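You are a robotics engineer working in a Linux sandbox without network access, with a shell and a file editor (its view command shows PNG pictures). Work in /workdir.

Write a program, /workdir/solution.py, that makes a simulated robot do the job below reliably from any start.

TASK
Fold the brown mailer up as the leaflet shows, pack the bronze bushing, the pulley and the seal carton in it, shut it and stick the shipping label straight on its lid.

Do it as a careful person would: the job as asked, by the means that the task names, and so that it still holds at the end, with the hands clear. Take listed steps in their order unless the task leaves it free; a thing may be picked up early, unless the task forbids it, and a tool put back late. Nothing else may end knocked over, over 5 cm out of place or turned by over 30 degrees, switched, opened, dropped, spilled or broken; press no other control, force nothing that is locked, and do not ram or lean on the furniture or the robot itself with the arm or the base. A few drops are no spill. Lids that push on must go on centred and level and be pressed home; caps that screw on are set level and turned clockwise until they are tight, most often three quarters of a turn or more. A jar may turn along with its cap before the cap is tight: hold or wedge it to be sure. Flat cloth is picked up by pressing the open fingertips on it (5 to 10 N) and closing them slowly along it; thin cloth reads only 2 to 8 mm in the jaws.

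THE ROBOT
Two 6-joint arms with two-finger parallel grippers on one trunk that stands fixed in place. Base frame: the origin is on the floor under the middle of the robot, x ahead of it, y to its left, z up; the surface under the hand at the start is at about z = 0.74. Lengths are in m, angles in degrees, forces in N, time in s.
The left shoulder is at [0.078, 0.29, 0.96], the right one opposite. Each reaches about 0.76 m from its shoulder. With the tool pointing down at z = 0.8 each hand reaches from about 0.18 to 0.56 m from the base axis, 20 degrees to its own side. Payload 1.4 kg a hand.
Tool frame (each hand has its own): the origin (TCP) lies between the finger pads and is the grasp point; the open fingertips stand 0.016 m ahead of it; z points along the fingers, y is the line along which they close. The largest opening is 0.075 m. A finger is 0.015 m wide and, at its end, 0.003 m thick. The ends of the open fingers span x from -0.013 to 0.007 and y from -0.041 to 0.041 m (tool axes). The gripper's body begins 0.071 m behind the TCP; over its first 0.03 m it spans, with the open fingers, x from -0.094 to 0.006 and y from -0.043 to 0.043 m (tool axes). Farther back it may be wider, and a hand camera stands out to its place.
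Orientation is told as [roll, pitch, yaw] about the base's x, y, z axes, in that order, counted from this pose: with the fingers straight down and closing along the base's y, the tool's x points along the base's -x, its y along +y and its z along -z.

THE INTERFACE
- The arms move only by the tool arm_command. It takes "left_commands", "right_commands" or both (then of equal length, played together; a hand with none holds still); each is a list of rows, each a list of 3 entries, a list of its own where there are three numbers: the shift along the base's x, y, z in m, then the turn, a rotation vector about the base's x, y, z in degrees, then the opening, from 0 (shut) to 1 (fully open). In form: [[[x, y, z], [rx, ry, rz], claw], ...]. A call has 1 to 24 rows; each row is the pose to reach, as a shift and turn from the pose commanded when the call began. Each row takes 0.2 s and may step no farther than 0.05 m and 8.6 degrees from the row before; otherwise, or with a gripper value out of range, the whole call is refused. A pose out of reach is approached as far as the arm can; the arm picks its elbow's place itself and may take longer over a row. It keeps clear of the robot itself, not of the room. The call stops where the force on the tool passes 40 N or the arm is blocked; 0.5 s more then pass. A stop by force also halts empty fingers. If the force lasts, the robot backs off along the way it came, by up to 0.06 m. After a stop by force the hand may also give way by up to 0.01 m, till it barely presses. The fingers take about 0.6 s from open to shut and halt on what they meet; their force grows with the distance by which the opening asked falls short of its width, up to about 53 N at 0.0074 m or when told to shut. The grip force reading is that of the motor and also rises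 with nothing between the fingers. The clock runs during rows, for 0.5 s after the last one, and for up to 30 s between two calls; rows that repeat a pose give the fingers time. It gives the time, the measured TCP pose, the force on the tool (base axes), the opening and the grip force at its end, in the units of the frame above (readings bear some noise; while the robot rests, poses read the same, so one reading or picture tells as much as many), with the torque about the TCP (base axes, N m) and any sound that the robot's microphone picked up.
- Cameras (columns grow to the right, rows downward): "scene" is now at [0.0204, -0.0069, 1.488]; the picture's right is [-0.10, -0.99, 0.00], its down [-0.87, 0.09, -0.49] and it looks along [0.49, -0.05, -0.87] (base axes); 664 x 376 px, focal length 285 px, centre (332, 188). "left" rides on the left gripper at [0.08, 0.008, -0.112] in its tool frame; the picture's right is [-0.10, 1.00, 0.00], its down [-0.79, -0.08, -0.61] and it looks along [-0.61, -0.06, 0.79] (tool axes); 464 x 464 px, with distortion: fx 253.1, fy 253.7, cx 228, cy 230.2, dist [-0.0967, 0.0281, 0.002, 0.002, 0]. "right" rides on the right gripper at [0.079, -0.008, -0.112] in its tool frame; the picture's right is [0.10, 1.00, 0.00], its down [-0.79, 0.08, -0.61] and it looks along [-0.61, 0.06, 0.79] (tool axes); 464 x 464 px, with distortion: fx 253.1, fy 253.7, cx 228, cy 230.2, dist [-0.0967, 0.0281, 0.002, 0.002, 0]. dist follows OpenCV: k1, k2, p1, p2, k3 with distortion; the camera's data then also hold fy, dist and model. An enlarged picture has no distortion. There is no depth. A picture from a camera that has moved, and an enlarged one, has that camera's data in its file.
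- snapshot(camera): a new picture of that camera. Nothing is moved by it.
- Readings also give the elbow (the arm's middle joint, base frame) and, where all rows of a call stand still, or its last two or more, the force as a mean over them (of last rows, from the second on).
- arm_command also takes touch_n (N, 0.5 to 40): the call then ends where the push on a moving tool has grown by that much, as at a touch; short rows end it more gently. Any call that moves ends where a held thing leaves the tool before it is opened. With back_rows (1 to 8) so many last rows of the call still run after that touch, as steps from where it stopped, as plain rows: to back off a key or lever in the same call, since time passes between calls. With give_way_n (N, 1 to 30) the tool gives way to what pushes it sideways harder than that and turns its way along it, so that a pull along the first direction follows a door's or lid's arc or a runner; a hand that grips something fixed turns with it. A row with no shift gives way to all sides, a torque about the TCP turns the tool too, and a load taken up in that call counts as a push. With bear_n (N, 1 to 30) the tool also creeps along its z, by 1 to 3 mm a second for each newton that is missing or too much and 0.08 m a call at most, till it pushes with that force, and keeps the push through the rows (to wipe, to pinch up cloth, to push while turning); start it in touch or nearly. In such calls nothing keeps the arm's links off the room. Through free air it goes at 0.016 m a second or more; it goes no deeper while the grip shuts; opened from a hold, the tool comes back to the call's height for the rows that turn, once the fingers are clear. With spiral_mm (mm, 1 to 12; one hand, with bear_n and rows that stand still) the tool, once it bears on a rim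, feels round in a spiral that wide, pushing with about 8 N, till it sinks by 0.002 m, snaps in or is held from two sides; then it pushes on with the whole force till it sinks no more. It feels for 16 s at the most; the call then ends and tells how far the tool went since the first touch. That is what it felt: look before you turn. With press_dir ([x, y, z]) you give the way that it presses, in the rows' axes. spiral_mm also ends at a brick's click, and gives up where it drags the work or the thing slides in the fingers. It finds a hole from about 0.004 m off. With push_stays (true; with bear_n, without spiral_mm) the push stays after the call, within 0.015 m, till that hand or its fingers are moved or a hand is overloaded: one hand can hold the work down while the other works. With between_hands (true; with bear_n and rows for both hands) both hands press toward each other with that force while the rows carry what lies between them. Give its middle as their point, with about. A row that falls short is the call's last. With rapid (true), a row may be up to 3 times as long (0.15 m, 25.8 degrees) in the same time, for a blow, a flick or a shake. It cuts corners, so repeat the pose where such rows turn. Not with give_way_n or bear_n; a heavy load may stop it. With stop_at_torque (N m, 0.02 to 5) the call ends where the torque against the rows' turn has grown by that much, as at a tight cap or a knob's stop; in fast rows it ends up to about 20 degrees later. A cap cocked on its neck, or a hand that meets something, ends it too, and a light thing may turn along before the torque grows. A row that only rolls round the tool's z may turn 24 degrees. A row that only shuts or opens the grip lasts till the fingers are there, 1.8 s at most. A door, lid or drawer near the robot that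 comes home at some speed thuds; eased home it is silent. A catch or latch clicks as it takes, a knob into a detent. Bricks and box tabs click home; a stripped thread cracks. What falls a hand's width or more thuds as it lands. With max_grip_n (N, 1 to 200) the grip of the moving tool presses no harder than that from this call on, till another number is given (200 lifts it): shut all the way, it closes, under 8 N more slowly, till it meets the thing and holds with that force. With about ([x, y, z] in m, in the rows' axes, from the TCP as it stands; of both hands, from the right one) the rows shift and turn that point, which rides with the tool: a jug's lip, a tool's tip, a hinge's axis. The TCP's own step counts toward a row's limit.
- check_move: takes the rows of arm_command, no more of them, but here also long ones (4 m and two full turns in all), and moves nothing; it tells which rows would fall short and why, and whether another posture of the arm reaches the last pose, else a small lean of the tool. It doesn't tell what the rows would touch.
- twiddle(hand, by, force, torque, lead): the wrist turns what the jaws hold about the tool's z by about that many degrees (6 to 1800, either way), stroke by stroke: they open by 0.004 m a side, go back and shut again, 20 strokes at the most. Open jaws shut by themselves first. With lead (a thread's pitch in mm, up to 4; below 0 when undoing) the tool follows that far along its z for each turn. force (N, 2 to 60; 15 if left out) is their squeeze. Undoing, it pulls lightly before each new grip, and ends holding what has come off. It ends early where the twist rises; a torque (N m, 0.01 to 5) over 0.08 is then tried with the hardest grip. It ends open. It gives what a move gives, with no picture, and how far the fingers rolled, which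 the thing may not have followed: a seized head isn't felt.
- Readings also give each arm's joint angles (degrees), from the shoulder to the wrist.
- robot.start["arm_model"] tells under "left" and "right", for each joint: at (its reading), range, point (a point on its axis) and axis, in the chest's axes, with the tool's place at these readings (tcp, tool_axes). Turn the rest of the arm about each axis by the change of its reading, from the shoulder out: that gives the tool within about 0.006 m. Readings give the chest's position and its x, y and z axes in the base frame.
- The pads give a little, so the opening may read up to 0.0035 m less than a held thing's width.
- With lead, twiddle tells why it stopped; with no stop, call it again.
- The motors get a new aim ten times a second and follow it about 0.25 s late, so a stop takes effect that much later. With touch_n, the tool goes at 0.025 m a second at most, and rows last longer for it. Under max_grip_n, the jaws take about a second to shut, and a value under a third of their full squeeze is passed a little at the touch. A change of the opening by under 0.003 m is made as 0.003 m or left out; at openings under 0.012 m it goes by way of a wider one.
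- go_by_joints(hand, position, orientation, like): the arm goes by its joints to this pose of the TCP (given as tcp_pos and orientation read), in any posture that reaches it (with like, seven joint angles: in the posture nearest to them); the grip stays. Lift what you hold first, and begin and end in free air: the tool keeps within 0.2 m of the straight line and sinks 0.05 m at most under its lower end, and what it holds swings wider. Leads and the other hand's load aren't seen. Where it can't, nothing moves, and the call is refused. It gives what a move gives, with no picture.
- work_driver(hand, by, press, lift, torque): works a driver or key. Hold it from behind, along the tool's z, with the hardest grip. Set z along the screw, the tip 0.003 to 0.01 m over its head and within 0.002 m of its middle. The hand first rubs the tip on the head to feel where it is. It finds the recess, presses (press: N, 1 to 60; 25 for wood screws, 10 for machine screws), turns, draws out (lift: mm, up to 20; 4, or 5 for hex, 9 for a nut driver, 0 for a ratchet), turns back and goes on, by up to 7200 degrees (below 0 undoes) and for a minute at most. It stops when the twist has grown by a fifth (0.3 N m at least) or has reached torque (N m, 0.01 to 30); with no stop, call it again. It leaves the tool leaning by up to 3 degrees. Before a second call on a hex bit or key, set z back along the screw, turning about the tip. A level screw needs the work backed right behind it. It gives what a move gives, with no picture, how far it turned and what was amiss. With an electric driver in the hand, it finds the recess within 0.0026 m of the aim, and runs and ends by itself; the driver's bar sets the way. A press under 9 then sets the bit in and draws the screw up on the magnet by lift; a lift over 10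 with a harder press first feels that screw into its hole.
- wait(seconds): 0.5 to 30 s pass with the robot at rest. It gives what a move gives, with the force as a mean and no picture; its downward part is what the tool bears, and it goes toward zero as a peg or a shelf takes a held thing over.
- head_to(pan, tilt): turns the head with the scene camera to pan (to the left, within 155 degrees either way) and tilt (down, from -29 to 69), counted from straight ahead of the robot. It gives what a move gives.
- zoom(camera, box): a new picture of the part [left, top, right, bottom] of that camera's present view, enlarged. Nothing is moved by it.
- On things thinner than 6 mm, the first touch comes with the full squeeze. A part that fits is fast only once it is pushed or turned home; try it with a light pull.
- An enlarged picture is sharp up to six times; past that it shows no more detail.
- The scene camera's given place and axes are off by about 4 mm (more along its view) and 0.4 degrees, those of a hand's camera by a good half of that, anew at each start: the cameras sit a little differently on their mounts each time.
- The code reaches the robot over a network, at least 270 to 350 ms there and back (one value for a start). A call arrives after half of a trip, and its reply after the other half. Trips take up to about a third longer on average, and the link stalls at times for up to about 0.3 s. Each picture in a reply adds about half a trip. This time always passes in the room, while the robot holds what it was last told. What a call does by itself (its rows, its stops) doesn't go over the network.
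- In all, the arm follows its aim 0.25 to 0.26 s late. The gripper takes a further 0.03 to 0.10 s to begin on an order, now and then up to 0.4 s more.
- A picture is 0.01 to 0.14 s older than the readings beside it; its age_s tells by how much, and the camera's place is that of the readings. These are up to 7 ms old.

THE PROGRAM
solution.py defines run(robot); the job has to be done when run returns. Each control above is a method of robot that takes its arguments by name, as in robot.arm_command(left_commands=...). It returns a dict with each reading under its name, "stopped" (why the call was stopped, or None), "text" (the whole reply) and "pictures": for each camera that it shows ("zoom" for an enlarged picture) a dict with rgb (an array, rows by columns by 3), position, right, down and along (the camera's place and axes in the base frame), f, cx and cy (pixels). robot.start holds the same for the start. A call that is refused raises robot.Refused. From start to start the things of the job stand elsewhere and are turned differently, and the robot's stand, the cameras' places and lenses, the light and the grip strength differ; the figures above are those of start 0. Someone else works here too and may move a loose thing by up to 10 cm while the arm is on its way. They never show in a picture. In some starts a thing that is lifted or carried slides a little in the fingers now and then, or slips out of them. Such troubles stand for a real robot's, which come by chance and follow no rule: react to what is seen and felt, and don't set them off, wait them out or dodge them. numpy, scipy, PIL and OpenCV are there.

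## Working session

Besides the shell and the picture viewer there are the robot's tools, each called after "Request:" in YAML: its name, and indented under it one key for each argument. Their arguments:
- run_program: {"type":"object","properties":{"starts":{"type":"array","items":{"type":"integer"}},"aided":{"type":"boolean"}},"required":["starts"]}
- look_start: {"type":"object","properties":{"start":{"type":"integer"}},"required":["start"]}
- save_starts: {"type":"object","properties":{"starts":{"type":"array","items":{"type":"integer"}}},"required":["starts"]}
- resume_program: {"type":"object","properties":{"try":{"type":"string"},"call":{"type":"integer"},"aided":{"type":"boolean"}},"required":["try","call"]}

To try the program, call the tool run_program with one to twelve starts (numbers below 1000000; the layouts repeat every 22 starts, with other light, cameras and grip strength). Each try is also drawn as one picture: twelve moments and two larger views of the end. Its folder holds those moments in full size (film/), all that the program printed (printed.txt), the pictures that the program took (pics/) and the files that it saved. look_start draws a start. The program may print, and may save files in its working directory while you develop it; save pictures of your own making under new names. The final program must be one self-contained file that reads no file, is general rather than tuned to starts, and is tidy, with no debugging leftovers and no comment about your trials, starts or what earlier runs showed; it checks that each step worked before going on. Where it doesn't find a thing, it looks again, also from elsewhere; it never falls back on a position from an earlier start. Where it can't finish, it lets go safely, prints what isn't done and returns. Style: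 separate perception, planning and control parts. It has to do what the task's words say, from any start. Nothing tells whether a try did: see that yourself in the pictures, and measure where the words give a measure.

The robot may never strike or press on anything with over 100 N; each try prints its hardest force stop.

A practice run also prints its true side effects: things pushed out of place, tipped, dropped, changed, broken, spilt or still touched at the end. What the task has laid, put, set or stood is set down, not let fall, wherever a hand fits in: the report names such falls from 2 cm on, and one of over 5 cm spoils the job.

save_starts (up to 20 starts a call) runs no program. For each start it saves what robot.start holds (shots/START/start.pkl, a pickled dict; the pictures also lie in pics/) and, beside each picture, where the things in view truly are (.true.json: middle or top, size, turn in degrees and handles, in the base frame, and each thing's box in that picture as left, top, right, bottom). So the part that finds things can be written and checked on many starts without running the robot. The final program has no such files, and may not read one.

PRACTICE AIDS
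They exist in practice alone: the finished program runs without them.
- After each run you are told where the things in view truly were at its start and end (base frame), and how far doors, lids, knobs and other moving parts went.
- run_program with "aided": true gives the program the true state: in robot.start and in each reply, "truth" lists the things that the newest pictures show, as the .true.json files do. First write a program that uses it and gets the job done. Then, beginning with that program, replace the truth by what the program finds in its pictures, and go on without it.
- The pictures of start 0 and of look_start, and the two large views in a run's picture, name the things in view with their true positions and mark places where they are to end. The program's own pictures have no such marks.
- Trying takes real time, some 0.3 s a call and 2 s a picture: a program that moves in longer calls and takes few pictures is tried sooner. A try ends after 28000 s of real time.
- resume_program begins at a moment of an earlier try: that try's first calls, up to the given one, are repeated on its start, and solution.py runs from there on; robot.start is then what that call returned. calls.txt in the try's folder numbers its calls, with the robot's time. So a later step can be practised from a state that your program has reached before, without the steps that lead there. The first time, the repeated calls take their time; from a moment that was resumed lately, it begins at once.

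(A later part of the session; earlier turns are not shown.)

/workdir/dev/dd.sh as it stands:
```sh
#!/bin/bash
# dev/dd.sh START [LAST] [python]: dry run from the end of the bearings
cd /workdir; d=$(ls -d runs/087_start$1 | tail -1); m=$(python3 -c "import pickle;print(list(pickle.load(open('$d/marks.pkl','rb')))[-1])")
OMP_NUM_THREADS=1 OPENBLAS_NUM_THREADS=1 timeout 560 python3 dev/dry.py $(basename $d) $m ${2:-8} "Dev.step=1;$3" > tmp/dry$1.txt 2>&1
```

```bash
cd /workdir && nproc && ls runs/087_start* -d && (for s in 0 1 2 3 4 5 6 7 8 9 10; do dev/dd.sh $s & done; wait); for s in 0 1 2 3 4 5 6 7 8 9 10; do echo "--- $s"; grep -E "^ *!|Error|Trouble|^ok|==" tmp/dry$s.txt | cut -c1-170 | tail -16; done
```

```text
2
runs/087_start0
runs/087_start1
runs/087_start10
runs/087_start2
runs/087_start3
runs/087_start4
runs/087_start5
runs/087_start6
runs/087_start7
runs/087_start8
runs/087_start9
--- 0
#108 == folding the front and back walls (34 s)
  ! ['held_stroke', 'hold_down', 'move', 'move_together'] ['right'] gap 284 margin 38 low 38 body -6
  ! ['let_go', 'withdraw', 'move', 'move_together'] ['right'] gap 153 margin 38 low 38 body -6
  ! ['held_stroke', 'hold_down', 'move', 'move_together'] ['left'] gap 415 margin 19 low 11 body -6
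  ! ['let_go', 'withdraw', 'move', 'move_together'] ['left'] gap 112 margin 10 low 11 body -6
#166 == folding the ears (96 s)
#267 == rolling the side walls (295 s)
  ! ['roll', 'follow', 'move', 'move_together'] ['right'] gap 20 margin 45 low 97 body 61
  ! ['roll', 'follow', 'move', 'move_together'] ['right'] gap 22 margin 48 low 87 body 59
  ! ['roll', 'follow', 'move', 'move_together'] ['left'] gap 20 margin 52 low 97 body 66
  ! ['roll', 'follow', 'move', 'move_together'] ['left'] gap 22 margin 52 low 87 body 65
#355 == folding the tuck flap and the wings (372 s)
#463 == packing the parts (443 s)
#508 == shutting the lid (465 s)
#539 == sticking the label on (474 s)
ok 584 488 s
--- 1
#49 == laying out the blank (0 s)
#123 == folding the front and back walls (45 s)
  ! ['held_stroke', 'hold_down', 'move', 'move_together'] ['left'] gap 430 margin 11 low 22 body -11
  ! ['held_stroke', 'hold_down', 'move', 'move_together'] ['left'] gap 431 margin 11 low 12 body -11
  ! ['let_go', 'withdraw', 'move', 'move_together'] ['left'] gap 81 margin 8 low 12 body -11
#181 == folding the ears (106 s)
#282 == rolling the side walls (307 s)
  ! ['roll', 'follow', 'move', 'move_together'] ['right'] gap 20 margin 38 low 97 body 72
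  ! ['roll', 'follow', 'move', 'move_together'] ['left'] gap 17 margin 49 low 97 body 63
  ! ['roll', 'follow', 'move', 'move_together'] ['left'] gap 18 margin 48 low 87 body 61
#370 == folding the tuck flap and the wings (384 s)
#478 == packing the parts (453 s)
#523 == shutting the lid (476 s)
#554 == sticking the label on (484 s)
ok 599 491 s
--- 2
#50 == laying out the blank (0 s)
#86 == folding the front and back walls (16 s)
#144 == folding the ears (69 s)
#245 == rolling the side walls (260 s)
    ! ['nudge', 'enter', 'travel', 'swing'] ['right'] gap 76 margin 20 low 126 body -10
    ! ['retrace', 'withdraw', 'move', 'move_together'] ['right'] gap 71 margin 25 low 99 body -11
  ! ['roll', 'follow', 'move', 'move_together'] ['left'] gap 19 margin 53 low 97 body 71
  ! ['roll', 'follow', 'move', 'move_together'] ['left'] gap 22 margin 53 low 87 body 69
#333 == folding the tuck flap and the wings (336 s)
#441 == packing the parts (403 s)
#486 == shutting the lid (426 s)
#517 == sticking the label on (437 s)
ok 562 460 s
--- 3
#49 == laying out the blank (0 s)
#85 == folding the front and back walls (19 s)
#143 == folding the ears (79 s)
#244 == rolling the side walls (278 s)
    ! ['retrace', 'withdraw', 'move', 'move_together'] ['right'] gap 56 margin 21 low 99 body -12
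  ! ['roll', 'follow', 'move', 'move_together'] ['right'] gap 21 margin 45 low 96 body 64
  ! ['roll', 'follow', 'move', 'move_together'] ['left'] gap 20 margin 50 low 97 body 65
  ! ['roll', 'follow', 'move', 'move_together'] ['left'] gap 22 margin 49 low 87 body 63
#332 == folding the tuck flap and the wings (358 s)
#440 == packing the parts (427 s)
#485 == shutting the lid (457 s)
#516 == sticking the label on (467 s)
ok 561 485 s
--- 4
#150 == folding the ears (82 s)
#251 == rolling the side walls (281 s)
  ! ['roll', 'follow', 'move', 'move_together'] ['right'] gap 20 margin 47 low 97 body 63
    ! ['act', 'bend_up', 'move', 'move_together'] ['left'] gap 522 margin 36 low 75 body -9
    ! ['grip', 'grip', 'move', 'move_together'] ['left'] gap 522 margin 36 low 75 body -9
  ! ['roll', 'follow', 'move', 'move_together'] ['left'] gap 20 margin 48 low 97 body 60
  ! ['roll', 'follow', 'move', 'move_together'] ['left'] gap 22 margin 47 low 87 body 58
#339 == folding the tuck flap and the wings (361 s)
#447 == packing the parts (432 s)
#492 == shutting the lid (460 s)
!! Trouble with the lid: the left hand cannot reach [0.5 0.  0.9]
!! Trouble with the lid: the left hand cannot reach [0.5 0.  0.9]
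!! Trouble with the lid: the left hand cannot reach [0.5 0.  0.9]
!! Trouble with the lid: the left hand cannot reach [0.5 0.  0.9]
!! Trouble with the lid: the left hand cannot reach [0.5 0.  0.9]
    log('#%d == %s (%.0f s)'%(Dev.n,name,time.time()-t)); step()
--- 5
#48 == laying out the blank (0 s)
#70 == folding the front and back walls (14 s)
  ! ['held_stroke', 'hold_down', 'move', 'move_together'] ['left'] gap 419 margin 21 low 10 body -7
  ! ['raise_wall', 'enter', 'travel', 'swing'] ['right'] gap 115 margin 13 low 113 body -7
  ! ['let_go', 'withdraw', 'move', 'move_together'] ['left'] gap 112 margin 10 low 10 body -7
#128 == folding the ears (77 s)
#229 == rolling the side walls (274 s)
  ! ['roll', 'follow', 'move', 'move_together'] ['right'] gap 20 margin 40 low 97 body 59
  ! ['roll', 'follow', 'move', 'move_together'] ['right'] gap 22 margin 44 low 87 body 58
  ! ['roll', 'follow', 'move', 'move_together'] ['left'] gap 19 margin 53 low 97 body 60
#317 == folding the tuck flap and the wings (351 s)
#425 == packing the parts (419 s)
#470 == shutting the lid (443 s)
#501 == sticking the label on (453 s)
ok 546 475 s
--- 6
#113 == folding the front and back walls (36 s)
  ! ['held_stroke', 'hold_down', 'move', 'move_together'] ['left'] gap 422 margin 12 low 21 body -12
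  ! ['held_stroke', 'hold_down', 'move', 'move_together'] ['left'] gap 423 margin 14 low 10 body -8
  ! ['let_go', 'withdraw', 'move', 'move_together'] ['left'] gap 95 margin 8 low 10 body -10
#171 == folding the ears (96 s)
  ! ['enter', 'approach', 'move', 'move_together'] ['right'] gap 151 margin 4 low 20 body 245
#272 == rolling the side walls (295 s)
  ! ['roll', 'follow', 'move', 'move_together'] ['right'] gap 20 margin 40 low 96 body 67
  ! ['roll', 'follow', 'move', 'move_together'] ['left'] gap 20 margin 52 low 97 body 64
  ! ['roll', 'follow', 'move', 'move_together'] ['left'] gap 21 margin 52 low 87 body 62
#360 == folding the tuck flap and the wings (372 s)
#468 == packing the parts (442 s)
  ! ['pack_part', 'carry', 'travel', 'swing'] ['left'] gap 370 margin 13 low 124 body -12
#513 == shutting the lid (467 s)
#544 == sticking the label on (475 s)
ok 594 491 s
--- 7
#50 == laying out the blank (0 s)
#108 == folding the front and back walls (30 s)
  ! ['held_stroke', 'hold_down', 'move', 'move_together'] ['left'] gap 419 margin 12 low 21 body -7
  ! ['held_stroke', 'hold_down', 'move', 'move_together'] ['left'] gap 420 margin 16 low 12 body -9
  ! ['let_go', 'withdraw', 'move', 'move_together'] ['left'] gap 112 margin 9 low 12 body -9
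#166 == folding the ears (92 s)
#267 == rolling the side walls (288 s)
  ! ['roll', 'follow', 'move', 'move_together'] ['right'] gap 20 margin 45 low 97 body 66
  ! ['roll', 'follow', 'move', 'move_together'] ['left'] gap 19 margin 52 low 97 body 69
  ! ['roll', 'follow', 'move', 'move_together'] ['left'] gap 21 margin 51 low 87 body 67
#355 == folding the tuck flap and the wings (364 s)
#463 == packing the parts (433 s)
#508 == shutting the lid (460 s)
#539 == sticking the label on (469 s)
ok 584 485 s
--- 8
#51 == laying out the blank (0 s)
#101 == folding the front and back walls (22 s)
  ! ['held_stroke', 'hold_down', 'move', 'move_together'] ['left'] gap 421 margin 13 low 20 body -7
  ! ['let_go', 'withdraw', 'move', 'move_together'] ['left'] gap 94 margin 10 low 9 body -8
#159 == folding the ears (82 s)
#260 == rolling the side walls (277 s)
  ! ['roll', 'follow', 'move', 'move_together'] ['right'] gap 20 margin 41 low 96 body 64
  ! ['roll', 'follow', 'move', 'move_together'] ['left'] gap 20 margin 53 low 97 body 66
  ! ['roll', 'follow', 'move', 'move_together'] ['left'] gap 21 margin 53 low 87 body 65
#348 == folding the tuck flap and the wings (353 s)
#456 == packing the parts (421 s)
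#501 == shutting the lid (445 s)
#532 == sticking the label on (455 s)
ok 577 476 s
--- 9
#48 == laying out the blank (0 s)
#106 == folding the front and back walls (31 s)
  ! ['held_stroke', 'hold_down', 'move', 'move_together'] ['left'] gap 417 margin 13 low 15 body -10
  ! ['let_go', 'withdraw', 'move', 'move_together'] ['left'] gap 110 margin 7 low 15 body -10
#164 == folding the ears (94 s)
#265 == rolling the side walls (298 s)
    ! ['retrace', 'withdraw', 'move', 'move_together'] ['right'] gap 58 margin 24 low 99 body -11
  ! ['roll', 'follow', 'move', 'move_together'] ['right'] gap 20 margin 46 low 97 body 64
  ! ['roll', 'follow', 'move', 'move_together'] ['left'] gap 19 margin 49 low 97 body 67
  ! ['roll', 'follow', 'move', 'move_together'] ['left'] gap 21 margin 48 low 87 body 65
#353 == folding the tuck flap and the wings (377 s)
#461 == packing the parts (449 s)
#506 == shutting the lid (473 s)
#537 == sticking the label on (481 s)
ok 582 490 s
--- 10
#51 == laying out the blank (0 s)
#95 == folding the front and back walls (24 s)
  ! ['held_stroke', 'hold_down', 'move', 'move_together'] ['left'] gap 415 margin 13 low 21 body -7
  ! ['held_stroke', 'hold_down', 'move', 'move_together'] ['left'] gap 416 margin 17 low 11 body -10
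  ! ['let_go', 'withdraw', 'move', 'move_together'] ['left'] gap 112 margin 9 low 11 body -10
#153 == folding the ears (86 s)
#254 == rolling the side walls (280 s)
  ! ['roll', 'follow', 'move', 'move_together'] ['right'] gap 20 margin 46 low 96 body 61
  ! ['roll', 'follow', 'move', 'move_together'] ['left'] gap 21 margin 52 low 97 body 67
  ! ['roll', 'follow', 'move', 'move_together'] ['left'] gap 21 margin 51 low 87 body 66
#342 == folding the tuck flap and the wings (359 s)
#450 == packing the parts (429 s)
#495 == shutting the lid (455 s)
#526 == sticking the label on (466 s)
ok 571 483 s
```

```bash
cd /workdir && cat src/70_steps.py
```

```text
# ======================================================================================
# The job, step by step
# ======================================================================================


class Job:
    def __init__(self, robot):
        self.belief = Belief()
        self.rig = Rig(robot, self.belief)
        self.eyes = Eyes(self.rig, self.belief)
        self.planner = Planner(self.rig.arms, self.belief)
        self.hands = Hands(self.rig, self.planner)
        self.label_grip = None  # how the right hand holds the label, once it does

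    def steps(self):
        return [
            ("finding the mailer, the parts and the label", self.get_bearings),
            ("laying out the blank", self.lay_out),
            ("folding the front and back walls", self.fold_walls),
            ("folding the ears", self.fold_ears),
            ("rolling the side walls", self.roll_sides),
            ("folding the tuck flap and the wings", self.fold_lid_flaps),
            ("packing the parts", self.pack),
            ("shutting the lid", self.shut),
            ("sticking the label on", self.label),
        ]

    @property
    def mailer(self):
        return self.belief.mailer()

    def achieve(self, goal, done, action, *arguments, tries=3):
        """Repeat an action, with a look at the mailer after it, till its goal is met."""
        for _ in range(tries):
            if done():
                return
            try:
                action(*arguments)
                self.hands.retire()
            except Failure as trouble:
                print(f"Trouble with {goal}: {trouble}")
                self.hands.recover()
            self.planner.target = None
            self.eyes.look()
        if not done():
            raise Failure(f"{goal} did not come right")

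    def fold(self, crease, least, action, *arguments):
        self.achieve(f"the {crease}", lambda: self.mailer.angles[crease] > least, action, *arguments)

    def confirm(self, planned):
        """Make sure, with a hand about to touch it, that the mailer lies where the plan has it."""
        self.eyes.glance()
        if not Stand.of(planned).holds(self.mailer, 0.008, 4):
            raise Failure("the mailer has been moved")

    def confirm_thing(self, hand, name):
        """Make sure, with the camera of the hand that is about to take it, that a thing lies where it was seen."""
        seen = self.belief.things[name]
        near = self.eyes.sight_from(hand, name, seen.place, 0.03)
        if near is None or np.linalg.norm(near.place - seen.place) > 0.016 or name == CARTON and abs(sin(near.yaw - seen.yaw)) > 0.25:
            raise Failure(f"the {name} has been moved")
        return near

    # ---------------------------------------------------------------------- finding things

    def get_bearings(self):
        self.rig.swing({hand: [rest_aim(hand)] for hand in HANDS})
        self.eyes.find_flat_blank()
        for hand in HANDS:
            self.calibrate(hand)
        self.belief.fix_calibration()
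        for name in (LABEL, *PARTS):
            self.eyes.find(name)
        self.eyes.look()

    def calibrate(self, hand):
        rig, colours = self.rig, []
        rig.swing({hand: [ready_aim(hand)]})
        for aim in calibration_aims(rig.arms[hand], rig.arms[other(hand)], self.mailer, self.belief.table, 9):
            try:
                rig.swing({hand: [aim]}, hold=3)
            except Stopped:
                rig.swing({hand: [ready_aim(hand)]}, hold=2)
                rig.resync(hand)
                continue
            colours += filter(None, [self.eyes.calibrate_with(hand)])
            if len(colours) == 6:
                break
        rig.swing({hand: [ready_aim(hand), rest_aim(hand)]})
        if len(colours) < 3:
            raise Failure(f"the {hand} hand's camera does not find the mailer")
        self.belief.colours[hand] = Colours(*np.median(colours, axis=0))

    # ---------------------------------------------------------------------- moving the mailer

    def lay_out(self):
        goal = stand_for_walls(self.belief)
        zone = work_zone(self.belief, drag_route(self.belief, goal))
        for name in sorted(PARTS, key=lambda name: -room_from(zone, self.belief.things[name].place)):
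            self.achieve(f"setting the {name} aside", lambda: self.is_aside(name, zone), self.set_aside, name, zone)
        self.drag_to(goal)

    def drag_to(self, goal):
        self.achieve("dragging the blank", lambda: goal.holds(self.mailer, 0.012, 4), self.drag_along, goal, tries=5)

    def drag_along(self, goal):
        for _ in range(4):
            stands = [stand for stand in stands_along(drag_route(self.belief, goal), 50) if not stand.holds(self.mailer, 0.02, 6)]
            self.drag(stands[0] if stands else goal)
            if goal.holds(self.mailer, 0.012, 4):
                return

    def drag(self, goal):
        """Press two fingertips on the flat blank and lead it toward a stand."""
        rig, planned, down = self.rig, self.mailer, -DRAG_FORCE * UP
        aims = plan_drag(self.planner, planned, goal)
        for hand in HANDS:
            if rig.arms[hand].pose()[0][2] < TABLE_Z + 0.15:
                self.hands.travel(hand, ready_aim(hand))
        for hand, aim in aims.items():
            self.hands.travel(hand, raised(aim, 0.06))
        self.confirm(planned)
        rig.move_together({hand: [raised(aim, 8 * MM)] for hand, aim in aims.items()}, hold=1)
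        rig.move_together({hand: [aim, Aim(push=down)] for hand, aim in aims.items()}, step=5 * MM, hold=1)
        for _ in range(2):
            paths = {hand: drag_path(aim, Stand.of(self.mailer), goal) for hand, aim in aims.items()}
            self.belief.expect_place(0.01, 3, goal[:2], goal.yaw)
            rig.move_together(paths, step=30 * MM, spin=8, hold=1)
            aims = {hand: path[-1] for hand, path in paths.items()}
            self.eyes.glance()
            if goal.holds(self.mailer, 0.008, 3) or not goal.holds(self.mailer, 0.025, 8):
                break
        tips = {hand: arm.pose()[0] for hand, arm in rig.arms.items()}
        rig.move_together({hand: [Aim(tip, push=down), Aim(), Aim(tip + 0.07 * UP)] for hand, tip in tips.items()})

    def shift_to(self, stand, within=0.012):
        self.achieve("shifting the mailer", lambda: stand.holds(self.mailer, within, 4), self.shift, stand)

    def shift(self, stand):
        """Take the mailer by its front wall and slide it to a stand."""
        planned = self.mailer
        hand, aims = plan_shift(self.planner, planned, stand)
        self.hands.travel(hand, drawn_back(aims[0], 0.05))
        self.confirm(planned)
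        self.rig.approach(hand, aims[0])
        self.hands.grip(hand, 15)
        self.belief.expect_place(0.01, 3, stand[:2], stand.yaw)
        if "front wall" in self.belief.springy:
            self.belief.expect({"front wall": 88})
        self.rig.move(hand, *[raised(aim, 4 * MM)._replace(width=0.0) for aim in aims], Aim(aims[-1].tip), hold=2)
        self.hands.release(hand)

    # ---------------------------------------------------------------------- folding

    def held_stroke(self, hand, touches, spots, force, shapes=(), sequel=lambda last: []):
        """Hold the bottom down with the other hand at one of some spots. Returns the aims of a stroke."""
        planner, planned, holder = self.planner, self.mailer, other(hand)
        aims = sum(planner.stroke(hand, touches(planned), planner.idle(holder)), [])
        aim = planner.hold(holder, [planned.at(*spot, 2.8) for spot in spots], force,
                           [planned] + [planned.folded(folds) for folds in shapes], planner.swept(hand, aims + sequel(aims[-1])))
        self.hands.hover(holder, aim)
        self.confirm(planned)
        self.hands.hold_down(holder, aim, force)
        self.eyes.glance()
        return planner.stroke(hand, touches(self.mailer))

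    def bend_up(self, crease):
        """Give a flat flap enough of a bend for a finger to get under it."""
        rig, planned, down = self.rig, self.mailer, -PINCH_FORCE * UP
        hand, pinch = plan_pinch(self.planner, planned, crease)
        self.hands.travel(hand, pinch.hovering())
        self.confirm(planned)
        pinch = pinch._replace(hinge=pinch.hinge + self.mailer.origin - planned.origin)
        wide = min(pinch.length + 0.014, JAW_SPAN)
        inward = -pinch.outward * (wide - pinch.length) / 2
        rig.move(hand, pinch.aim(-3, wide, inward + 6 * MM * UP), hold=2)
        rig.settle(hand)
        rig.move(hand, pinch.aim(-3, wide, inward), Aim(push=down), step=3 * MM, hold=1)
        self.belief.expect({crease: 0.42 * (pinch.tilt - 6)})
        width = self.hands.grip(hand, 12, 0.02, down)
        inward = inward + pinch.outward * (wide - width) / 2
        if width < pinch.length - 0.012:
            raise Failure("the finger missed the flap's edge")
        lift = [pinch.aim(tilt, width, inward, down)._replace(width=None) for tilt in np.linspace(0, pinch.tilt, 6)]
        rig.move(hand, *lift, spin=8, hold=1, may_slip=1)
        tip, axes = rig.arms[hand].pose()
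        parting = pinch.aim(pinch.tilt, wide).tip - pinch.aim(pinch.tilt, rig.arms[hand].width).tip
        rig.move(hand, Aim(tip + parting, axes, wide, down), step=3 * MM, hold=1, may_slip=2, max_grip_n=200)
        self.hands.gripping.discard(hand)
        rig.move(hand, *self.hands.ease(hand), pinch.leaving())

    def fold_walls(self):
        self.fold("tuck flap", 12, self.bend_up, "tuck flap")
        self.fold("front wall", 10, self.bend_up, "front wall")
        self.fold("back wall", 74, self.raise_back_wall)
        self.fold("front wall", 74, self.raise_front_wall)

    def raise_back_wall(self):
        if self.mailer.angles["back wall"] < 25:
            self.drag_to(stand_for_walls(self.belief))
        spots = [(x, -24) for x in (-20, 0, 20)]
        phases = self.held_stroke("left", back_wall_touches, spots, 20, [{"back wall": 160, "lid": -58}])
        rest = {"back wall": 92, "lid": -23, "tuck flap": 20, "left back ear": -38, "right back ear": -40}
        self.raise_wall("left", "back wall", phases, rest, self.mailer.way(-0.07, 0, 0.01))

    def raise_front_wall(self):
        spots = itertools.product((-70, -58), (24, 31))
        shapes = [{"front wall": angle} for angle in (75, 100, 130)] + [{"front wall": 158, "left front ear": -75, "right front ear": -75}]
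        phases = self.held_stroke("right", front_wall_touches, spots, 22, shapes)
        self.raise_wall("right", "front wall", phases, {"front wall": 96, "left front ear": -42, "right front ear": -42})

    def raise_wall(self, hand, wall, phases, rest, away=None):
        """Swing a wall up and press it far past upright, against its ears, till the crease has set."""
        rig, mailer = self.rig, self.mailer
        entry, lift, swing, crease = phases
        self.hands.enter(hand, entry)
        self.belief.expect(rest)
        if lift:
            rig.move(hand, lift[0], step=8 * MM, hold=2)
            rig.move(hand, *lift[1:], step=9 * MM)
        offset = self.hands.follow(hand, swing)
        for aim, force in zip(crease, (12, 18, 20)):
            toward = unit(aim.push)
            offset = offset - toward * (offset @ toward)
            rig.move(hand, aim._replace(tip=aim.tip + offset, push=force * toward), step=8 * MM, hold=2)
        for force in (24, 28, 32):
            rig.wait(2)
            if fold_reached(mailer, wall, rig.arms[hand].pose()[0]) > 158:
                break
            rig.move(hand, Aim(push=force * toward), hold=1)
        rig.wait(6)
        self.hands.retrace(hand, swing + crease, away)
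        self.hands.let_go(other(hand))

    def fold_ears(self):
        for side, end in itertools.product(HANDS, ("back", "front")):
            self.fold(f"{side} {end} ear", 80, self.fold_ear, side, end)

    def fold_ear(self, side, end):
        ear, wall = f"{side} {end} ear", end + " wall"
        self.shift_to(stand_for_sides(self.belief), 0.02)
        self.achieve(f"easing the {wall}", lambda: self.mailer.angles[wall] < 85, self.nudge, side, end, 55, 48, 77)
        entry, fold = self.held_stroke(side, lambda mailer: ear_touches(mailer, side, end), far_spots(side), 15)
        self.hands.enter(side, entry)
        self.belief.expect({ear: 5, wall: None})
        self.hands.follow(side, fold, stride=3, limit=0.0, blocked=0.024)
        self.belief.expect({ear: 95, wall: 76})
        self.rig.wait(1)
        self.hands.retrace(side, fold[-7:])
        self.hands.let_go(other(side))

    def nudge(self, hand, end, x, height, goal):
        entry, push = self.held_stroke(hand, lambda mailer: nudge_touches(mailer, end, SIGN[hand] * x, height, goal), far_spots(hand), 12)
        self.hands.enter(hand, entry)
        self.belief.expect({end + " wall": goal})
        self.rig.move(hand, *push, step=5 * MM, hold=2)
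        self.hands.press_to(hand, push[-1], unit(push[-1].push))
        self.hands.retrace(hand, entry[-1:] + push[:1])
        self.hands.let_go(other(hand))

    def set_wall_upright(self, end):
        if self.mailer.angles[end + " wall"] > 90:
            self.nudge("right", end, 55, 48, 86)
        else:
            self.nudge("right", end, *((82, 35, 95) if end == "back" else (35, 45, 91)))

    def roll_sides(self):
        for side in ("right", "left"):
            self.achieve(f"the {side} side wall", lambda: self.is_rolled(side), self.roll, side)
        self.belief.hold_fast({"front wall": 90, "back wall": 90})

    def is_rolled(self, side):
        return side + " outer wall" not in self.belief.springy and self.mailer.angles[side + " outer wall"] > 80

    def roll(self, side):
        """Stand a side up, roll its end over the ears and push it down inside till its tabs click."""
        rig, hands, angles = self.rig, self.hands, self.mailer.angles
        self.shift_to(stand_for_sides(self.belief), 0.02)
        if angles[side + " outer wall"] > 35 and angles[side + " wall top"] + angles[side + " inner wall"] > 75:
            down, out = self.hook_again(side)
        else:
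            down, out = self.hook(side)
        clicks = rig.clicks
        try:
            self.belief.expect({**rolled_side(side), **side_chain(side, 62, 57, 50)})
            hands.follow(side, down, stride=2, limit=0.0, step=5 * MM)
            self.latch(side, lambda: rig.clicks > clicks)
        finally:
            if rig.clicks > clicks:
                self.belief.hold_fast(rolled_side(side))
        hands.open(side, 0.03)
        rig.move(side, *out, may_slip=3)
        hands.let_go(other(side))

    def hook(self, side):
        """Lift a side and press its end level over the ears. Returns the aims that take it down, and those out."""
        rig, hands = self.rig, self.hands
        if not self.is_rolled(other(side)):
            for end in ("back", "front"):
                self.achieve(f"righting the {end} wall", lambda: 83 < self.mailer.angles[end + " wall"] < 97, self.set_wall_upright, end)
< truncated 43 characters >r wall"] < 8:
            self.fold(side + " inner wall", 9, self.bend_up, side + " inner wall")
            self.shift_to(stand_for_sides(self.belief), 0.02)
        entry, lift = self.held_stroke(side, lambda mailer: roll_touches(self.planner, mailer, side), far_spots(side), 16,
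                                       sequel=lambda last: sum(roll_jaws(self.mailer, side, last), []))
        over, level, down, out = roll_jaws(self.mailer, side, lift[-1])
        hands.enter(side, entry)
        self.belief.expect(side_chain(side, 45, 10, 20))
        rig.move(side, lift[0], step=8 * MM, hold=1)
        hands.follow(side, lift[1:], stride=3, limit=0.0, step=12 * MM)
        if self.rig.arms[side].pose()[0][2] < TABLE_Z + 0.06:
            raise Failure("the finger did not get under the side")
        rig.move(side, *over, hold=1, may_slip=3)
        hands.follow(side, level, step=4 * MM)
        return down, out

    def hook_again(self, side):
        _, (above,) = self.held_stroke(side, lambda mailer: astride_touches(self.planner, mailer, side), far_spots(side), 16,
                                       sequel=lambda last: sum(roll_jaws(self.mailer, side, last), []))
        first, *standing = rehook(self.mailer, side, above.axes)
        self.hands.enter(side, [drawn_back(first, 0.05), first])
        self.rig.move(side, *standing, step=6 * MM, hold=1, may_slip=3)
        _, _, down, out = roll_jaws(self.mailer, side, above)
        return down[1:], out

    def latch(self, hand, clicked):
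        """Squeeze the foot of a doubled side wall, then take it higher up and push it down, till it clicks."""
        rig, hands, arm = self.rig, self.hands, self.rig.arms[hand]

        def sink(forces):
            for force in forces:
                if not clicked() and arm.pose()[0][2] > TABLE_Z + 0.011:
                    rig.move(hand, Aim(np.r_[arm.aim().tip[:2], arm.pose()[0][2] - 4 * MM], push=-force * UP), step=4 * MM, hold=1, may_slip=3)

        sink((6, 10))
        hands.grip(hand, 25)
        for force in (11, 15, 18):
            hands.relax(hand)
            if clicked():
                return
            hands.open(hand, 0.02)
            rig.move(hand, Aim(np.r_[arm.pose()[0][:2], TABLE_Z + 0.026]), step=6 * MM, hold=1, may_slip=3)
            hands.grip(hand, force)
            sink((force + 3, force + 8, min(force + 13, 27)))
        hands.relax(hand)

    def hold_front_wall(self, hand, others):
        planned = self.mailer
        aim = plan_wall_hold(self.planner, planned, hand, others)
        self.hands.hover(hand, aim)
        self.confirm(planned)
        self.hands.holder = hand
        self.rig.approach(hand, aim._replace(push=NO_PUSH))
        self.hands.grip(hand, 30)
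        self.rig.move(hand, Aim(push=aim.push), hold=1)
        self.eyes.glance()

    def fold_lid_flaps(self):
        self.fold("tuck flap", 60, self.twist, "left", plan_tuck, {"tuck flap": 71, "lid": -30})
        for side in HANDS:
            self.fold(side + " lid wing", 82, self.fold_wing, side)

    def twist(self, hand, plan, rest):
        """Take a flap of the lid in the jaws and bend it over while the other hand holds the box."""
        self.shift_to(stand_for_lid(self.belief), 0.02)
        rig, planner, holder = self.rig, self.planner, other(hand)
        self.hold_front_wall(holder, planner.swept(hand, plan(planner, self.mailer, hand, holder_room(planner, self.mailer, holder))))
        coming, first, *bend, last = plan(planner, self.mailer, hand, None)
        self.hands.enter(hand, [coming._replace(width=0.04), first._replace(width=0.04)])
        self.belief.expect(rest)
        self.hands.grip(hand, 25)
        bend = [aim._replace(width=None) for aim in bend]
        rig.move(hand, *bend, spin=7, hold=5)
        rig.move(hand, *bend[-2:-4:-1], last._replace(width=None), spin=7, hold=1)
        self.hands.release(hand, 0.03)
        self.hands.release(holder)

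    def fold_wing(self, side):
        planner, holder, wing = self.planner, other(side), side + " lid wing"
        self.fold(wing, 28, self.twist, side, plan_wing, {wing: 41, "lid": None})
        self.shift_to(stand_for_lid(self.belief), 0.02)
        phases = planner.stroke(side, wing_touches(self.mailer, side), holder_room(planner, self.mailer, holder))
        self.hold_front_wall(holder, planner.swept(side, sum(phases, [])))
        entry, fold = planner.stroke(side, wing_touches(self.mailer, side))
        self.hands.enter(side, entry)
        self.belief.expect({wing: 93, "lid": -35, "tuck flap": None})
        self.hands.follow(side, fold, stride=2, limit=0.008)
        self.hands.retrace(side, fold[-9:])
        self.hands.release(holder)

    # ---------------------------------------------------------------------- the parts

    def is_aside(self, name, zone):
        """Whether a part is out of the way and can be taken with a nearly upright hand."""
        place = self.belief.things[name].place
        return room_from(zone, place) > 0.045 and np.hypot(*(place - CHAINS["left"].base)[:2]) < 0.55

    def set_aside(self, name, zone):
        self.eyes.find(name)
        self.carry(name, parking_places(self.belief, zone, name)[:3], 0.03, 0.035)
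        self.hands.retire()
        self.eyes.find(name)

    def pack(self):
        for name in PARTS:
            self.achieve(f"packing the {name}", lambda: is_inside(self.mailer, self.belief.things[name]), self.pack_part, name, tries=4)
        for name in PARTS:
            self.eyes.find(name)
            self.achieve(f"getting the {name} off the wall", lambda: not self.way_from_flaps(name).any(), self.slide_part, name)

    def way_from_flaps(self, name):
        return way_from_flaps(self.mailer, name, self.belief.things[name])

    def pack_part(self, name):
        if not is_inside(self.mailer, self.eyes.find(name)):
            self.shift_to(stand_for_lid(self.belief), 0.025)
            self.carry(name, slots_for(self.belief, name), 0.004, 0.1)
            self.hands.retire()
            self.eyes.find(name)

    def slide_part(self, name):
        self.planner.target, way = name, self.way_from_flaps(name)
        hand = "right" if way[0] < 0 else "left"
        entry, draw = self.planner.stroke(hand, sliding_touches(self.mailer, self.belief.things[name], way))
        self.hands.enter(hand, entry)
        self.rig.move(hand, *draw, step=3 * MM, hold=2)
        self.hands.press_to(hand, draw[-1], unit(self.mailer.way(*way)))
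        self.hands.let_go(hand)
        self.hands.retire()
        self.eyes.find(name)

    def carry(self, name, places, opening, height):
        """Take a part with the left hand and set it down at one of some places, coming down from a height."""
        rig, hands, arm = self.rig, self.hands, self.rig.arms["left"]
        self.planner.target, planned, sighting = name, self.mailer, self.belief.things[name]
        take, put, width = plan_carry(self.planner, name, places, opening)
        hands.travel("left", drawn_back(take, 0.08)._replace(width=JAW_SPAN), hold=3)
        near = self.confirm_thing("left", name)
        steepness = np.interp(-take.axes[2, 2], [cos(36), cos(12)], [0, 1])  # a low view tells little of the distance
        take = take._replace(tip=take.tip + steepness * (near.place - sighting.place), width=JAW_SPAN)
        rig.approach("left", raised(take, 0.012))
        rig.move("left", raised(take, -3 * MM)._replace(push=-2 * UP), step=4 * MM, hold=2)
        rig.move("left", Aim(arm.pose()[0] + MM * UP))
        if abs(hands.grip("left", 10 if name == CARTON else 200) - width) > 9 * MM:
            raise Failure(f"the {name} is not square in the grip")
        try:
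            rig.move("left", Aim(take.tip + 0.01 * UP), Aim(take.tip + 0.035 * UP), step=10 * MM, hold=1)
            if abs(arm.width - width) > 5 * MM:
                raise Failure(f"the {name} is not square in the grip")
            hands.travel("left", above(put, height))
            if height > 0.05:
                self.confirm(planned)
            self.set_down(put, height, width)
        except Failure:
            if "left" in hands.gripping and arm.width > width - 0.01:
                hands.back_out("left")
                hands.travel("left", above(take, 0.035))
                self.set_down(take, 0.035, width)
            raise
        self.belief.things[name] = sighting._replace(place=min(places, key=lambda place: np.linalg.norm(place - put.tip)))

    def set_down(self, aim, height, width):
        rig = self.rig
        rig.approach("left", above(aim, 0.6 * height))
        if rig.arms["left"].width < width - 0.01:
            raise Failure("the part has slipped out")
        rig.move("left", Aim(aim.tip + 0.01 * UP), hold=1)
        rig.move("left", Aim(aim.tip), step=4 * MM, hold=1, may_slip=1)
        self.hands.open("left", rig.arms["left"].width + (0.009 if height > 0.05 else 0.025))
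        rig.move("left", above(aim, max(height, 0.05)))

    # ---------------------------------------------------------------------- the lid and the label

    def shut(self):
        self.fold_lid_flaps()
        self.achieve("the lid", lambda: self.mailer.angles["lid"] > 86, self.shut_lid, tries=5)

    def shut_lid(self):
        if self.mailer.angles["lid"] > 58:
            self.press_lid()
        else:
            self.swing_lid_down()

    def swing_lid_down(self):
        rig, hands, planned = self.rig, self.hands, self.mailer
        hand, aims = plan_shut(self.planner, planned)
        backer, backed = other(hand), planned.angles["lid"] >= 20  # a lid that has been bent over before gives the hand no counter-push
        if backed:
            entry, = self.planner.stroke(backer, backing_touches(planned, backer), self.planner.swept(hand, aims))
            hands.travel(backer, entry[0])
        hands.travel(hand, drawn_back(aims[0], 0.04)._replace(push=NO_PUSH))
        self.confirm(planned)
        if backed:
            hands.holder = backer
            rig.move(backer, *entry[1:-1])
            rig.approach(backer, entry[-1])
        rig.approach(hand, drawn_back(aims[0], 0.012)._replace(push=NO_PUSH))
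        self.belief.expect({"lid": 78, "tuck flap": 100})
        hands.follow(hand, aims, limit=0.015, step=8 * MM)
        rig.wait(1)
        hands.let_go(hand)
        if backed:
            hands.retrace(backer, entry[-2:])

    def press_lid(self, hand="left"):
        planned = self.mailer
        entry, push = self.planner.stroke(hand, press_touches(planned))
        self.hands.travel(hand, entry[0])
        self.confirm(planned)
        self.rig.approach(hand, entry[-1])
        self.hands.follow(hand, push, limit=0.006, step=5 * MM)
        self.rig.wait(2)
        self.belief.expect({"lid": 88})
        self.hands.let_go(hand)

    def label(self):
        self.achieve("turning the box for the label", self.suits_label, self.swivel)
        self.achieve("taking the label", lambda: self.label_grip is not None, self.take_label)
        self.hands.travel("right", raised(laying(self.mailer, *self.label_grip)[0], 0.05))
        self.eyes.glance()
        self.lay_label(laying(self.mailer, *self.label_grip))
        self.dab_label()
        self.hands.retire()
        self.eyes.look()
        goal = label_place(self.mailer)
        label = self.eyes.spot(LABEL, goal.place)
        if label.quality < 0.5 or abs(sin(label.yaw - goal.yaw)) > sin(6) or np.linalg.norm(label.place - goal.place) > 0.015:
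            raise Failure("the label is not straight on the lid")

    def suits_label(self):
        """Whether the wrist can both take the label as the feeder offers it and lay it on the box as that stands."""
        return plan_label(self.planner, self.mailer)[0] < plan_label(self.planner, swivelled(self.mailer, 25))[0] + 8

    def swivel(self):
        planned, goal = self.mailer, swivelled(self.mailer, 25)
        entry, push = self.planner.stroke("right", swivel_touches(planned, 25))
        self.hands.travel("right", entry[0])
        self.confirm(planned)
        self.belief.expect_place(0.015, 8, goal.origin[:2], goal.yaw)
        self.rig.move("right", *entry[1:])
        self.rig.move("right", *push, step=8 * MM, hold=2)
        self.hands.withdraw("right", goal.way(0, -0.015, 0.06))

    def take_label(self):
        """Grip a corner that stands out of the feeder and peel the label off its liner from the side."""
        rig, hands = self.rig, self.hands
        label = self.eyes.find(LABEL)
        cost, (before, take, shut, rolled, *lifts), grip = plan_label(self.planner, self.mailer)
        require_room("right", cost)
        self.planner.target = LABEL
        hands.travel("right", raised(before, 0.03), hold=3)
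        self.confirm_thing("right", LABEL)
        rig.move("right", before, hold=2)
        rig.approach("right", take)
        rig.move("right", shut._replace(width=0.012), hold=1)
        hands.grip("right", 40)
        rig.move("right", rolled, spin=3, hold=2)
        hands.follow("right", lifts, step=6 * MM, blocked=0.012)
        hands.retire()
        if self.eyes.spot(LABEL, label.place, 0.03).quality > 0.6:
            raise Failure("the label has stayed in its feeder")
        self.label_grip = grip

    def lay_label(self, aims):
        """Lay the label down from its far edge, hold it there and slip the fingers off."""
        rig, hands, mailer = self.rig, self.hands, self.mailer
        rig.approach("right", raised(aims[0], 8 * MM))
        for aim in aims:
            rig.move("right", aim, step=4 * MM, hold=2, may_slip=1)
        leaving = slipping_off(mailer, aims[-1])
        press = self.planner.hold("left", [mailer.at(LABEL_X + x, 22, LID_TOP) for x in (-20, -10, 0)], 6, [mailer],
                                  self.planner.swept("right", aims[-1:] + leaving))
        hands.hover("left", press)
        hands.hold_down("left", press, 6)
        rig.move("right", Aim(aims[-1].tip + 4 * MM * UP), may_slip=1)
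        hands.open("right", 0.012)
        rig.move("right", *leaving, step=6 * MM, hold=1)
        hands.let_go("left")
        hands.travel("left", rest_aim("left"))
        hands.retire()

    def dab_label(self):
        self.eyes.glance()
        aims = dabs(self.planner, self.mailer)
        self.hands.hover("left", aims[0])
        for aim in aims:
            self.rig.move("left", raised(aim, 0.012))
            self.rig.move("left", aim, Aim(push=-5 * UP), Aim(push=-5 * UP), Aim(push=-5 * UP), Aim(), raised(aim, 0.012), step=6 * MM)
        self.hands.let_go("left")


def run(robot):
    job = Job(robot)
    steps = job.steps()
    for number, (_, step) in enumerate(steps):
        try:
            step()
        except Failure as trouble:
            job.hands.recover()
            print(f"Stopped: {trouble}. Not done: {', '.join(name for name, _ in steps[number:])}.")
            return
    print("The mailer is folded, packed, shut and labelled.")
```

```bash
cd /workdir && tail -25 tmp/dry4.txt | cut -c1-200; sed -n '/^def astride/,/^def press_touches/p' src/64_folds.py
```

```text
  carry take lean 0 put tilt 0 z [0.0, 0.0, -1.0] x [-1.0, 0.0, 0.0]
#492 == shutting the lid (460 s)
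#492 > the lid
  plan left z [0.17, 0.17, -0.97] x [-1.0, 0.0, -0.2] cost 2.1
!! Trouble with the lid: the left hand cannot reach [0.5 0.  0.9]
#494 > the lid
  plan left z [0.17, 0.17, -0.97] x [-1.0, 0.0, -0.2] cost 2.1
!! Trouble with the lid: the left hand cannot reach [0.5 0.  0.9]
#496 > the lid
  plan left z [0.17, 0.17, -0.97] x [-1.0, 0.0, -0.2] cost 2.1
!! Trouble with the lid: the left hand cannot reach [0.5 0.  0.9]
#498 > the lid
  plan left z [0.17, 0.17, -0.97] x [-1.0, 0.0, -0.2] cost 2.1
!! Trouble with the lid: the left hand cannot reach [0.5 0.  0.9]
#500 > the lid
  plan left z [0.17, 0.17, -0.97] x [-1.0, 0.0, -0.2] cost 2.1
!! Trouble with the lid: the left hand cannot reach [0.5 0.  0.9]
Traceback (most recent call last):
  File "/workdir/dev/dry.py", line 37, in <module>
    log('#%d == %s (%.0f s)'%(Dev.n,name,time.time()-t)); step()
                                                          ~~~~^^
  File "solution.py", line 3124, in shut
  File "solution.py", line 3366, in achieve
  File "solution.py", line 2693, in achieve
Failure: the lid did not come right
def astride_attitudes(planner, mailer, side):
    """The attitudes in which the jaws fit over a rolled side wall."""
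    astride = np.array([mailer.tool((0, -sin(lean), cos(lean)), (0, camera, 0)) for lean in (0, 7, 14) for camera in (-1, 1)])
    tips = np.tile(mailer.at(SIGN[side] * 90, ROLL_Y, 24), (len(astride), 1))
    costs = planner.costs(side, tips, astride, 0.016, [mailer.folded(rolled_side(side))], planner.idle(other(side)))[0]
    return astride[costs <= costs.min() + 2]


def astride_touches(planner, mailer, side):
    """No entry and no lift, but a place over a side wall that is rolled already."""
    return [[], [Touch(mailer.at(SIGN[side] * 90, ROLL_Y, 90), [mailer], attitudes=astride_attitudes(planner, mailer, side))]]


def roll_jaws(mailer, side, last):
    """From the lift's last aim: opening over the hooked end, pressing it level, and taking it down inside."""
    sign = SIGN[side]

    def jaws(inner, height, outer, inward=0.0, down=0.0):
        return Aim(mailer.at(sign * (inner + outer) / 2, ROLL_Y, height), last.axes, (outer - inner) * MM, mailer.way(-sign * inward, 0, -down))

    x, _, z = (last.tip - mailer.origin) @ mailer.axes / MM * [sign, 1, 1]
    over = [jaws(x, z, x + width, 1.5, 2) for width in (12, 24, 36)]
    level = [jaws(78, 76, 112, 1.5, 4), jaws(78, 69, 112, 1.5, 5), jaws(77, 62, 112, 1.5, 5)]
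    down = [jaws(72, 54, 110, 0, 3), jaws(68, 44, 108, 0, 2), jaws(68, 30, 104, 0, 2), jaws(68, 18, 101, 0, 2), jaws(68, 9, 100, 0, 3), jaws(72, 8, 100, 0, 2)]
    return over, level, down, [jaws(74, 95, 104)]


def rehook(mailer, side, axes):
    """Tilted jaws that come astride a side which has sprung open again, and stand it up."""
    sign, outer, aims = SIGN[side], side + " outer wall", []
    for angle, tilt in [(angle, 118 - angle) for angle in np.linspace(min(mailer.angles[outer], 90) - 8, 89, 4)] + [(89, 0)]:
        rotation = turn(mailer.way(0, sign, 0), tilt)
        place = mailer.folded({outer: angle}).on_panel(outer, sign * 146, ROLL_Y, -1.4)
        aims.append(Aim(place + rotation @ mailer.way(-sign * 0.018, 0, 0), rotation @ axes, 0.036))
    return aims


def wall_grip(mailer, x, camera, lean, push=NO_PUSH):
    """Open jaws astride the front wall."""
    return Aim(mailer.at(x, -BOTTOM_Y, 40), mailer.tool((sin(lean), 0, cos(lean)), (camera, 0, 0)), 0.04, push)


def plan_shift(planner, mailer, stand):
    """The hand and the aims that take the mailer to a stand by its front wall."""
    swing, start = wrap(stand.yaw - mailer.yaw), mailer.folded({"front wall": 90})
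    stages = [start.moved(mailer.origin[:2] + share * (stand[:2] - mailer.origin[:2]), mailer.yaw + share * swing)
              for share in np.linspace(0, 1, int(abs(swing) / 10) + 2)]
    sequences = [[wall_grip(stage, *way) for stage in stages] for way in itertools.product((-40, -25, 25, 40), (-1, 1), (-35, -20, 0, 20, 35))]
    options = []
    for hand in HANDS:
        cost, number = planner.choose(hand, sequences, [[stage] for stage in stages], planner.idle(other(hand)))
        options.append((cost, hand, sequences[number]))
    return best_option(options)


def holder_room(planner, mailer, hand):
    """The least room that a hand needs to hold the front wall."""
    return planner.swept(hand, [wall_grip(mailer, SIGN[hand] * 45, SIGN[hand], SIGN[hand] * 36)])


def plan_wall_hold(planner, mailer, hand, others):
    """A grip on the front wall that keeps the box still while the other hand works at the lid."""
    force = 10.0 if mailer.at(0, -BOTTOM_Y, 0)[0] > planner.belief.table.front else 2.0
    grips = [wall_grip(mailer, SIGN[hand] * x, camera, SIGN[hand] * lean, -force * UP)
             for x, camera, lean in itertools.product((28, 45), (-1, 1), (0, 12, 24, 36))]
    cost, number = planner.choose(hand, [[grip._replace(width=0.03), clear_of(grip)] for grip in grips], [[mailer]] * 2, others)
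    require_room(hand, cost, 600)
    return grips[number]


def twisting(flap, stages, pushes, spot, slant, camera):
    """Aims for jaws on a flap's edge: coming, turning it through stages, letting go."""
    aims = []
    for stage, push in zip(stages, pushes):
        rotation = stage.frames[flap][0]
        out, across = rotation @ [sin(slant), cos(slant), 0], rotation @ [cos(slant), -sin(slant), 0]
        aims.append(Aim(stage.on_panel(flap, *spot), tool_axes(-out, camera * across), 0.006, push))
    first = aims[0]._replace(width=0.03)
    return [drawn_back(first, 0.04), first, *aims[1:]]


def plan_tuck(planner, mailer, hand, others, top=138):
    """The twist that over-bends the tuck flap against the lid."""
    tuck, lid = mailer.angles["tuck flap"], mailer.angles["lid"]
    stages = [mailer.folded({"tuck flap": tuck + share * (top - tuck), "lid": lid + min(1, 1.3 * share) * (-72 - lid)})
              for share in np.linspace(0, 1, 9)]
    pushes = [-stage.face("lid") * 0.5 * min(number, 5) for number, stage in enumerate(stages)] + [NO_PUSH]
    stages.append(mailer.folded({"tuck flap": 71, "lid": lid - 3}))
    sequences = [twisting("tuck flap", stages, pushes, (SIGN[hand] * x, 247.8), SIGN[hand] * slant, camera)
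                 for x, slant, camera in itertools.product((-15, 0, 20), (30, 38, 45, 52, 60), (-1, 1))]
    cost, number = planner.choose(hand, sequences, [[stage] for stage in stages[:1] + stages], others)
    require_room(hand, cost)
    return sequences[number]


def plan_wing(planner, mailer, side, others, top=82):
    """The twist that gives a wing its first fold; a finger that pushed on the flat wing would bend the lid instead."""
    wing, lid, options = side + " lid wing", mailer.angles["lid"], []
    for lean in np.arange(min(lid, -12), -3, 7):
        stages = [mailer.folded({wing: angle, "lid": lean}) for angle in (*np.linspace(mailer.angles[wing], top, 7), 41)]
        sequences = []
        for slant, camera in itertools.product((40, 50, 60, 70, 80), (-1, 1)):
            spot = SIGN[side] * (130 - 17 * sin(slant)), 188 - 17 * cos(slant)
            aims = twisting(wing, stages, [NO_PUSH] * len(stages), spot, SIGN[side] * slant, camera)
            to_wing = mailer.on_panel(wing, *spot) - aims[1].tip
            sequences.append([aim._replace(tip=aim.tip + to_wing) for aim in aims[:2]] + aims[2:])
        cost, number = planner.choose(side, sequences, [[mailer]] * 2 + [[stage] for stage in stages[1:]], others)
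        options.append((cost + ((lean - lid) / 8) ** 2, side, sequences[number]))
    return best_option(options)[1]


def wing_touches(mailer, side):
    """Entry behind a half-folded wing, and the stroke that presses it flat on the lid, which sways and gives."""
    wing = side + " lid wing"
    start, lid, spot = mailer.angles[wing], mailer.angles["lid"], (SIGN[side] * 123, 164)
    first, second = (touch_on(mailer, wing, spot, {wing: start - behind}, shapes=[{}, {"lid": lid + 6}]) for behind in (30, 12))
    fold = [second]
    for angle in [*np.linspace(start + 8, 135, 6), 150, 163, 172, 174]:
        sway = np.interp(angle, [start, start + 20, 105, 135, 150, 163, 172, 174], [lid, lid + 7, lid, lid - 7, *(min(lid - 12, -36) - np.array([0, 7, 14, 18]))])
        ahead = {wing: min(angle, 172), "lid": sway}
        fold.append(touch_on(mailer, wing, spot, ahead, (0.4 * angle + 30) / 41))
    return [coming_to(first), fold]


def astride(mailer, front, rear, camera, lean, push=NO_PUSH):
    """Jaws whose fingertips are at two places, one behind the other."""
    across = mailer.way(1, 0, 0)
    along = np.cross(unit(rear - front), across)
    axes = tool_axes(along * cos(lean) - across * sin(lean), camera * (across * cos(lean) + along * sin(lean)))
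    return Aim((front + rear) / 2, axes, np.linalg.norm(rear - front), push)


def shutting(mailer):
    """The stages of shutting the lid: its shape, the places of the front and the rear fingertip, and their push.

    The front finger draws the lid over by its tuck flap, takes that afresh near its end and folds it till it has passed
    behind the front wall; then it lets go, and the rear finger presses the lid down.
    """
    lid, tuck, stages = mailer.angles["lid"], mailer.angles["tuck flap"], []

    def add(lid, tuck, down_flap, off_flap, tuck_force, lid_force):
        shape = mailer.folded({"lid": lid, "tuck flap": tuck})
        front, rear = shape.on_panel("tuck flap", 0, 214.2 + down_flap, -1.4 - off_flap), shape.on_panel("lid", 0, 179, -1.4)
        if lid < 30:
            slope = np.interp(lid, [0, 30], [10, 0])
            rear = front + 0.058 * mailer.way(0, cos(slope), sin(slope))
        elif lid > 70:
            front = rear - 0.058 * mailer.way(0, cos(12), sin(12))
        stages.append((shape, front, rear, tuck_force * shape.face("tuck flap") + lid_force * shape.face("lid")))

    if lid < 20:
        add(lid, tuck, 24, 0, 0, 0)
        for angle, more, down_flap, force in ((-12, 0, 24, 0.3), (5, 3, 26, 0.5), (18, 8, 30, 1), (29, 12, 34, 1.5)):
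            if angle > lid + 8:
                add(angle, tuck + more, down_flap, 0, force, 0)
        add(40, tuck + 10, 34, 0, 0.5, 1)
    landing, spring = max(lid, 46), np.interp(lid, [0, 45], [2, 0])
    add(landing, tuck, 38, 9, 0, spring)
    for share in (0, 1 / 3, 2 / 3, 1):
        add(landing + share * (48 - landing), tuck + 4 + share * (108 - tuck), 38, 0, 2.8 * share, spring)
    for stage in ((54, 117, 38, 0, 3, 2.5), (60, 117, 38, 0, 3, 3), (66, 113, 35, 0, 2.5, 3), (68, 105, 30, 13, 0, 3),
                  (76, 100, 0, 0, 0, 4), (84, 95, 0, 0, 0, 5), (90, 90, 0, 0, 0, 8)):
        add(*stage)
    return stages


def plan_shut(planner, mailer):
    """The hand and the aims that swing the lid down while they steer the tuck flap in behind the front wall."""
    stages, ways = shutting(mailer), list(itertools.product((-1, 1), (-30, -20, -10, 0, 10, 20, 30)))
    sequences = [[astride(mailer, front, rear, *way, push) for _, front, rear, push in stages] for way in ways]
    loose = [[aim._replace(tip=aim.tip + 4 * MM * UP, width=aim.width + 4 * MM, push=NO_PUSH) for aim in aims] for aims in sequences]
    options = []
    for hand in HANDS:
        cost, number = planner.choose(hand, loose, [[stage[0]] for stage in stages], planner.idle(other(hand)),
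                                      np.array([(lean / 30) ** 2 for _, lean in ways]))
        options.append((cost, hand, sequences[number]))
    return best_option(options)


def backing_touches(mailer, hand):
    """Entry of a fingertip that stands behind the back wall, so that the box cannot slide away."""
    return [coming_to(Touch(mailer.at(SIGN[hand] * 25, BOTTOM_Y + 5, 35), [mailer], mailer.way(0, -1, 0)))]


def press_touches(mailer):
```

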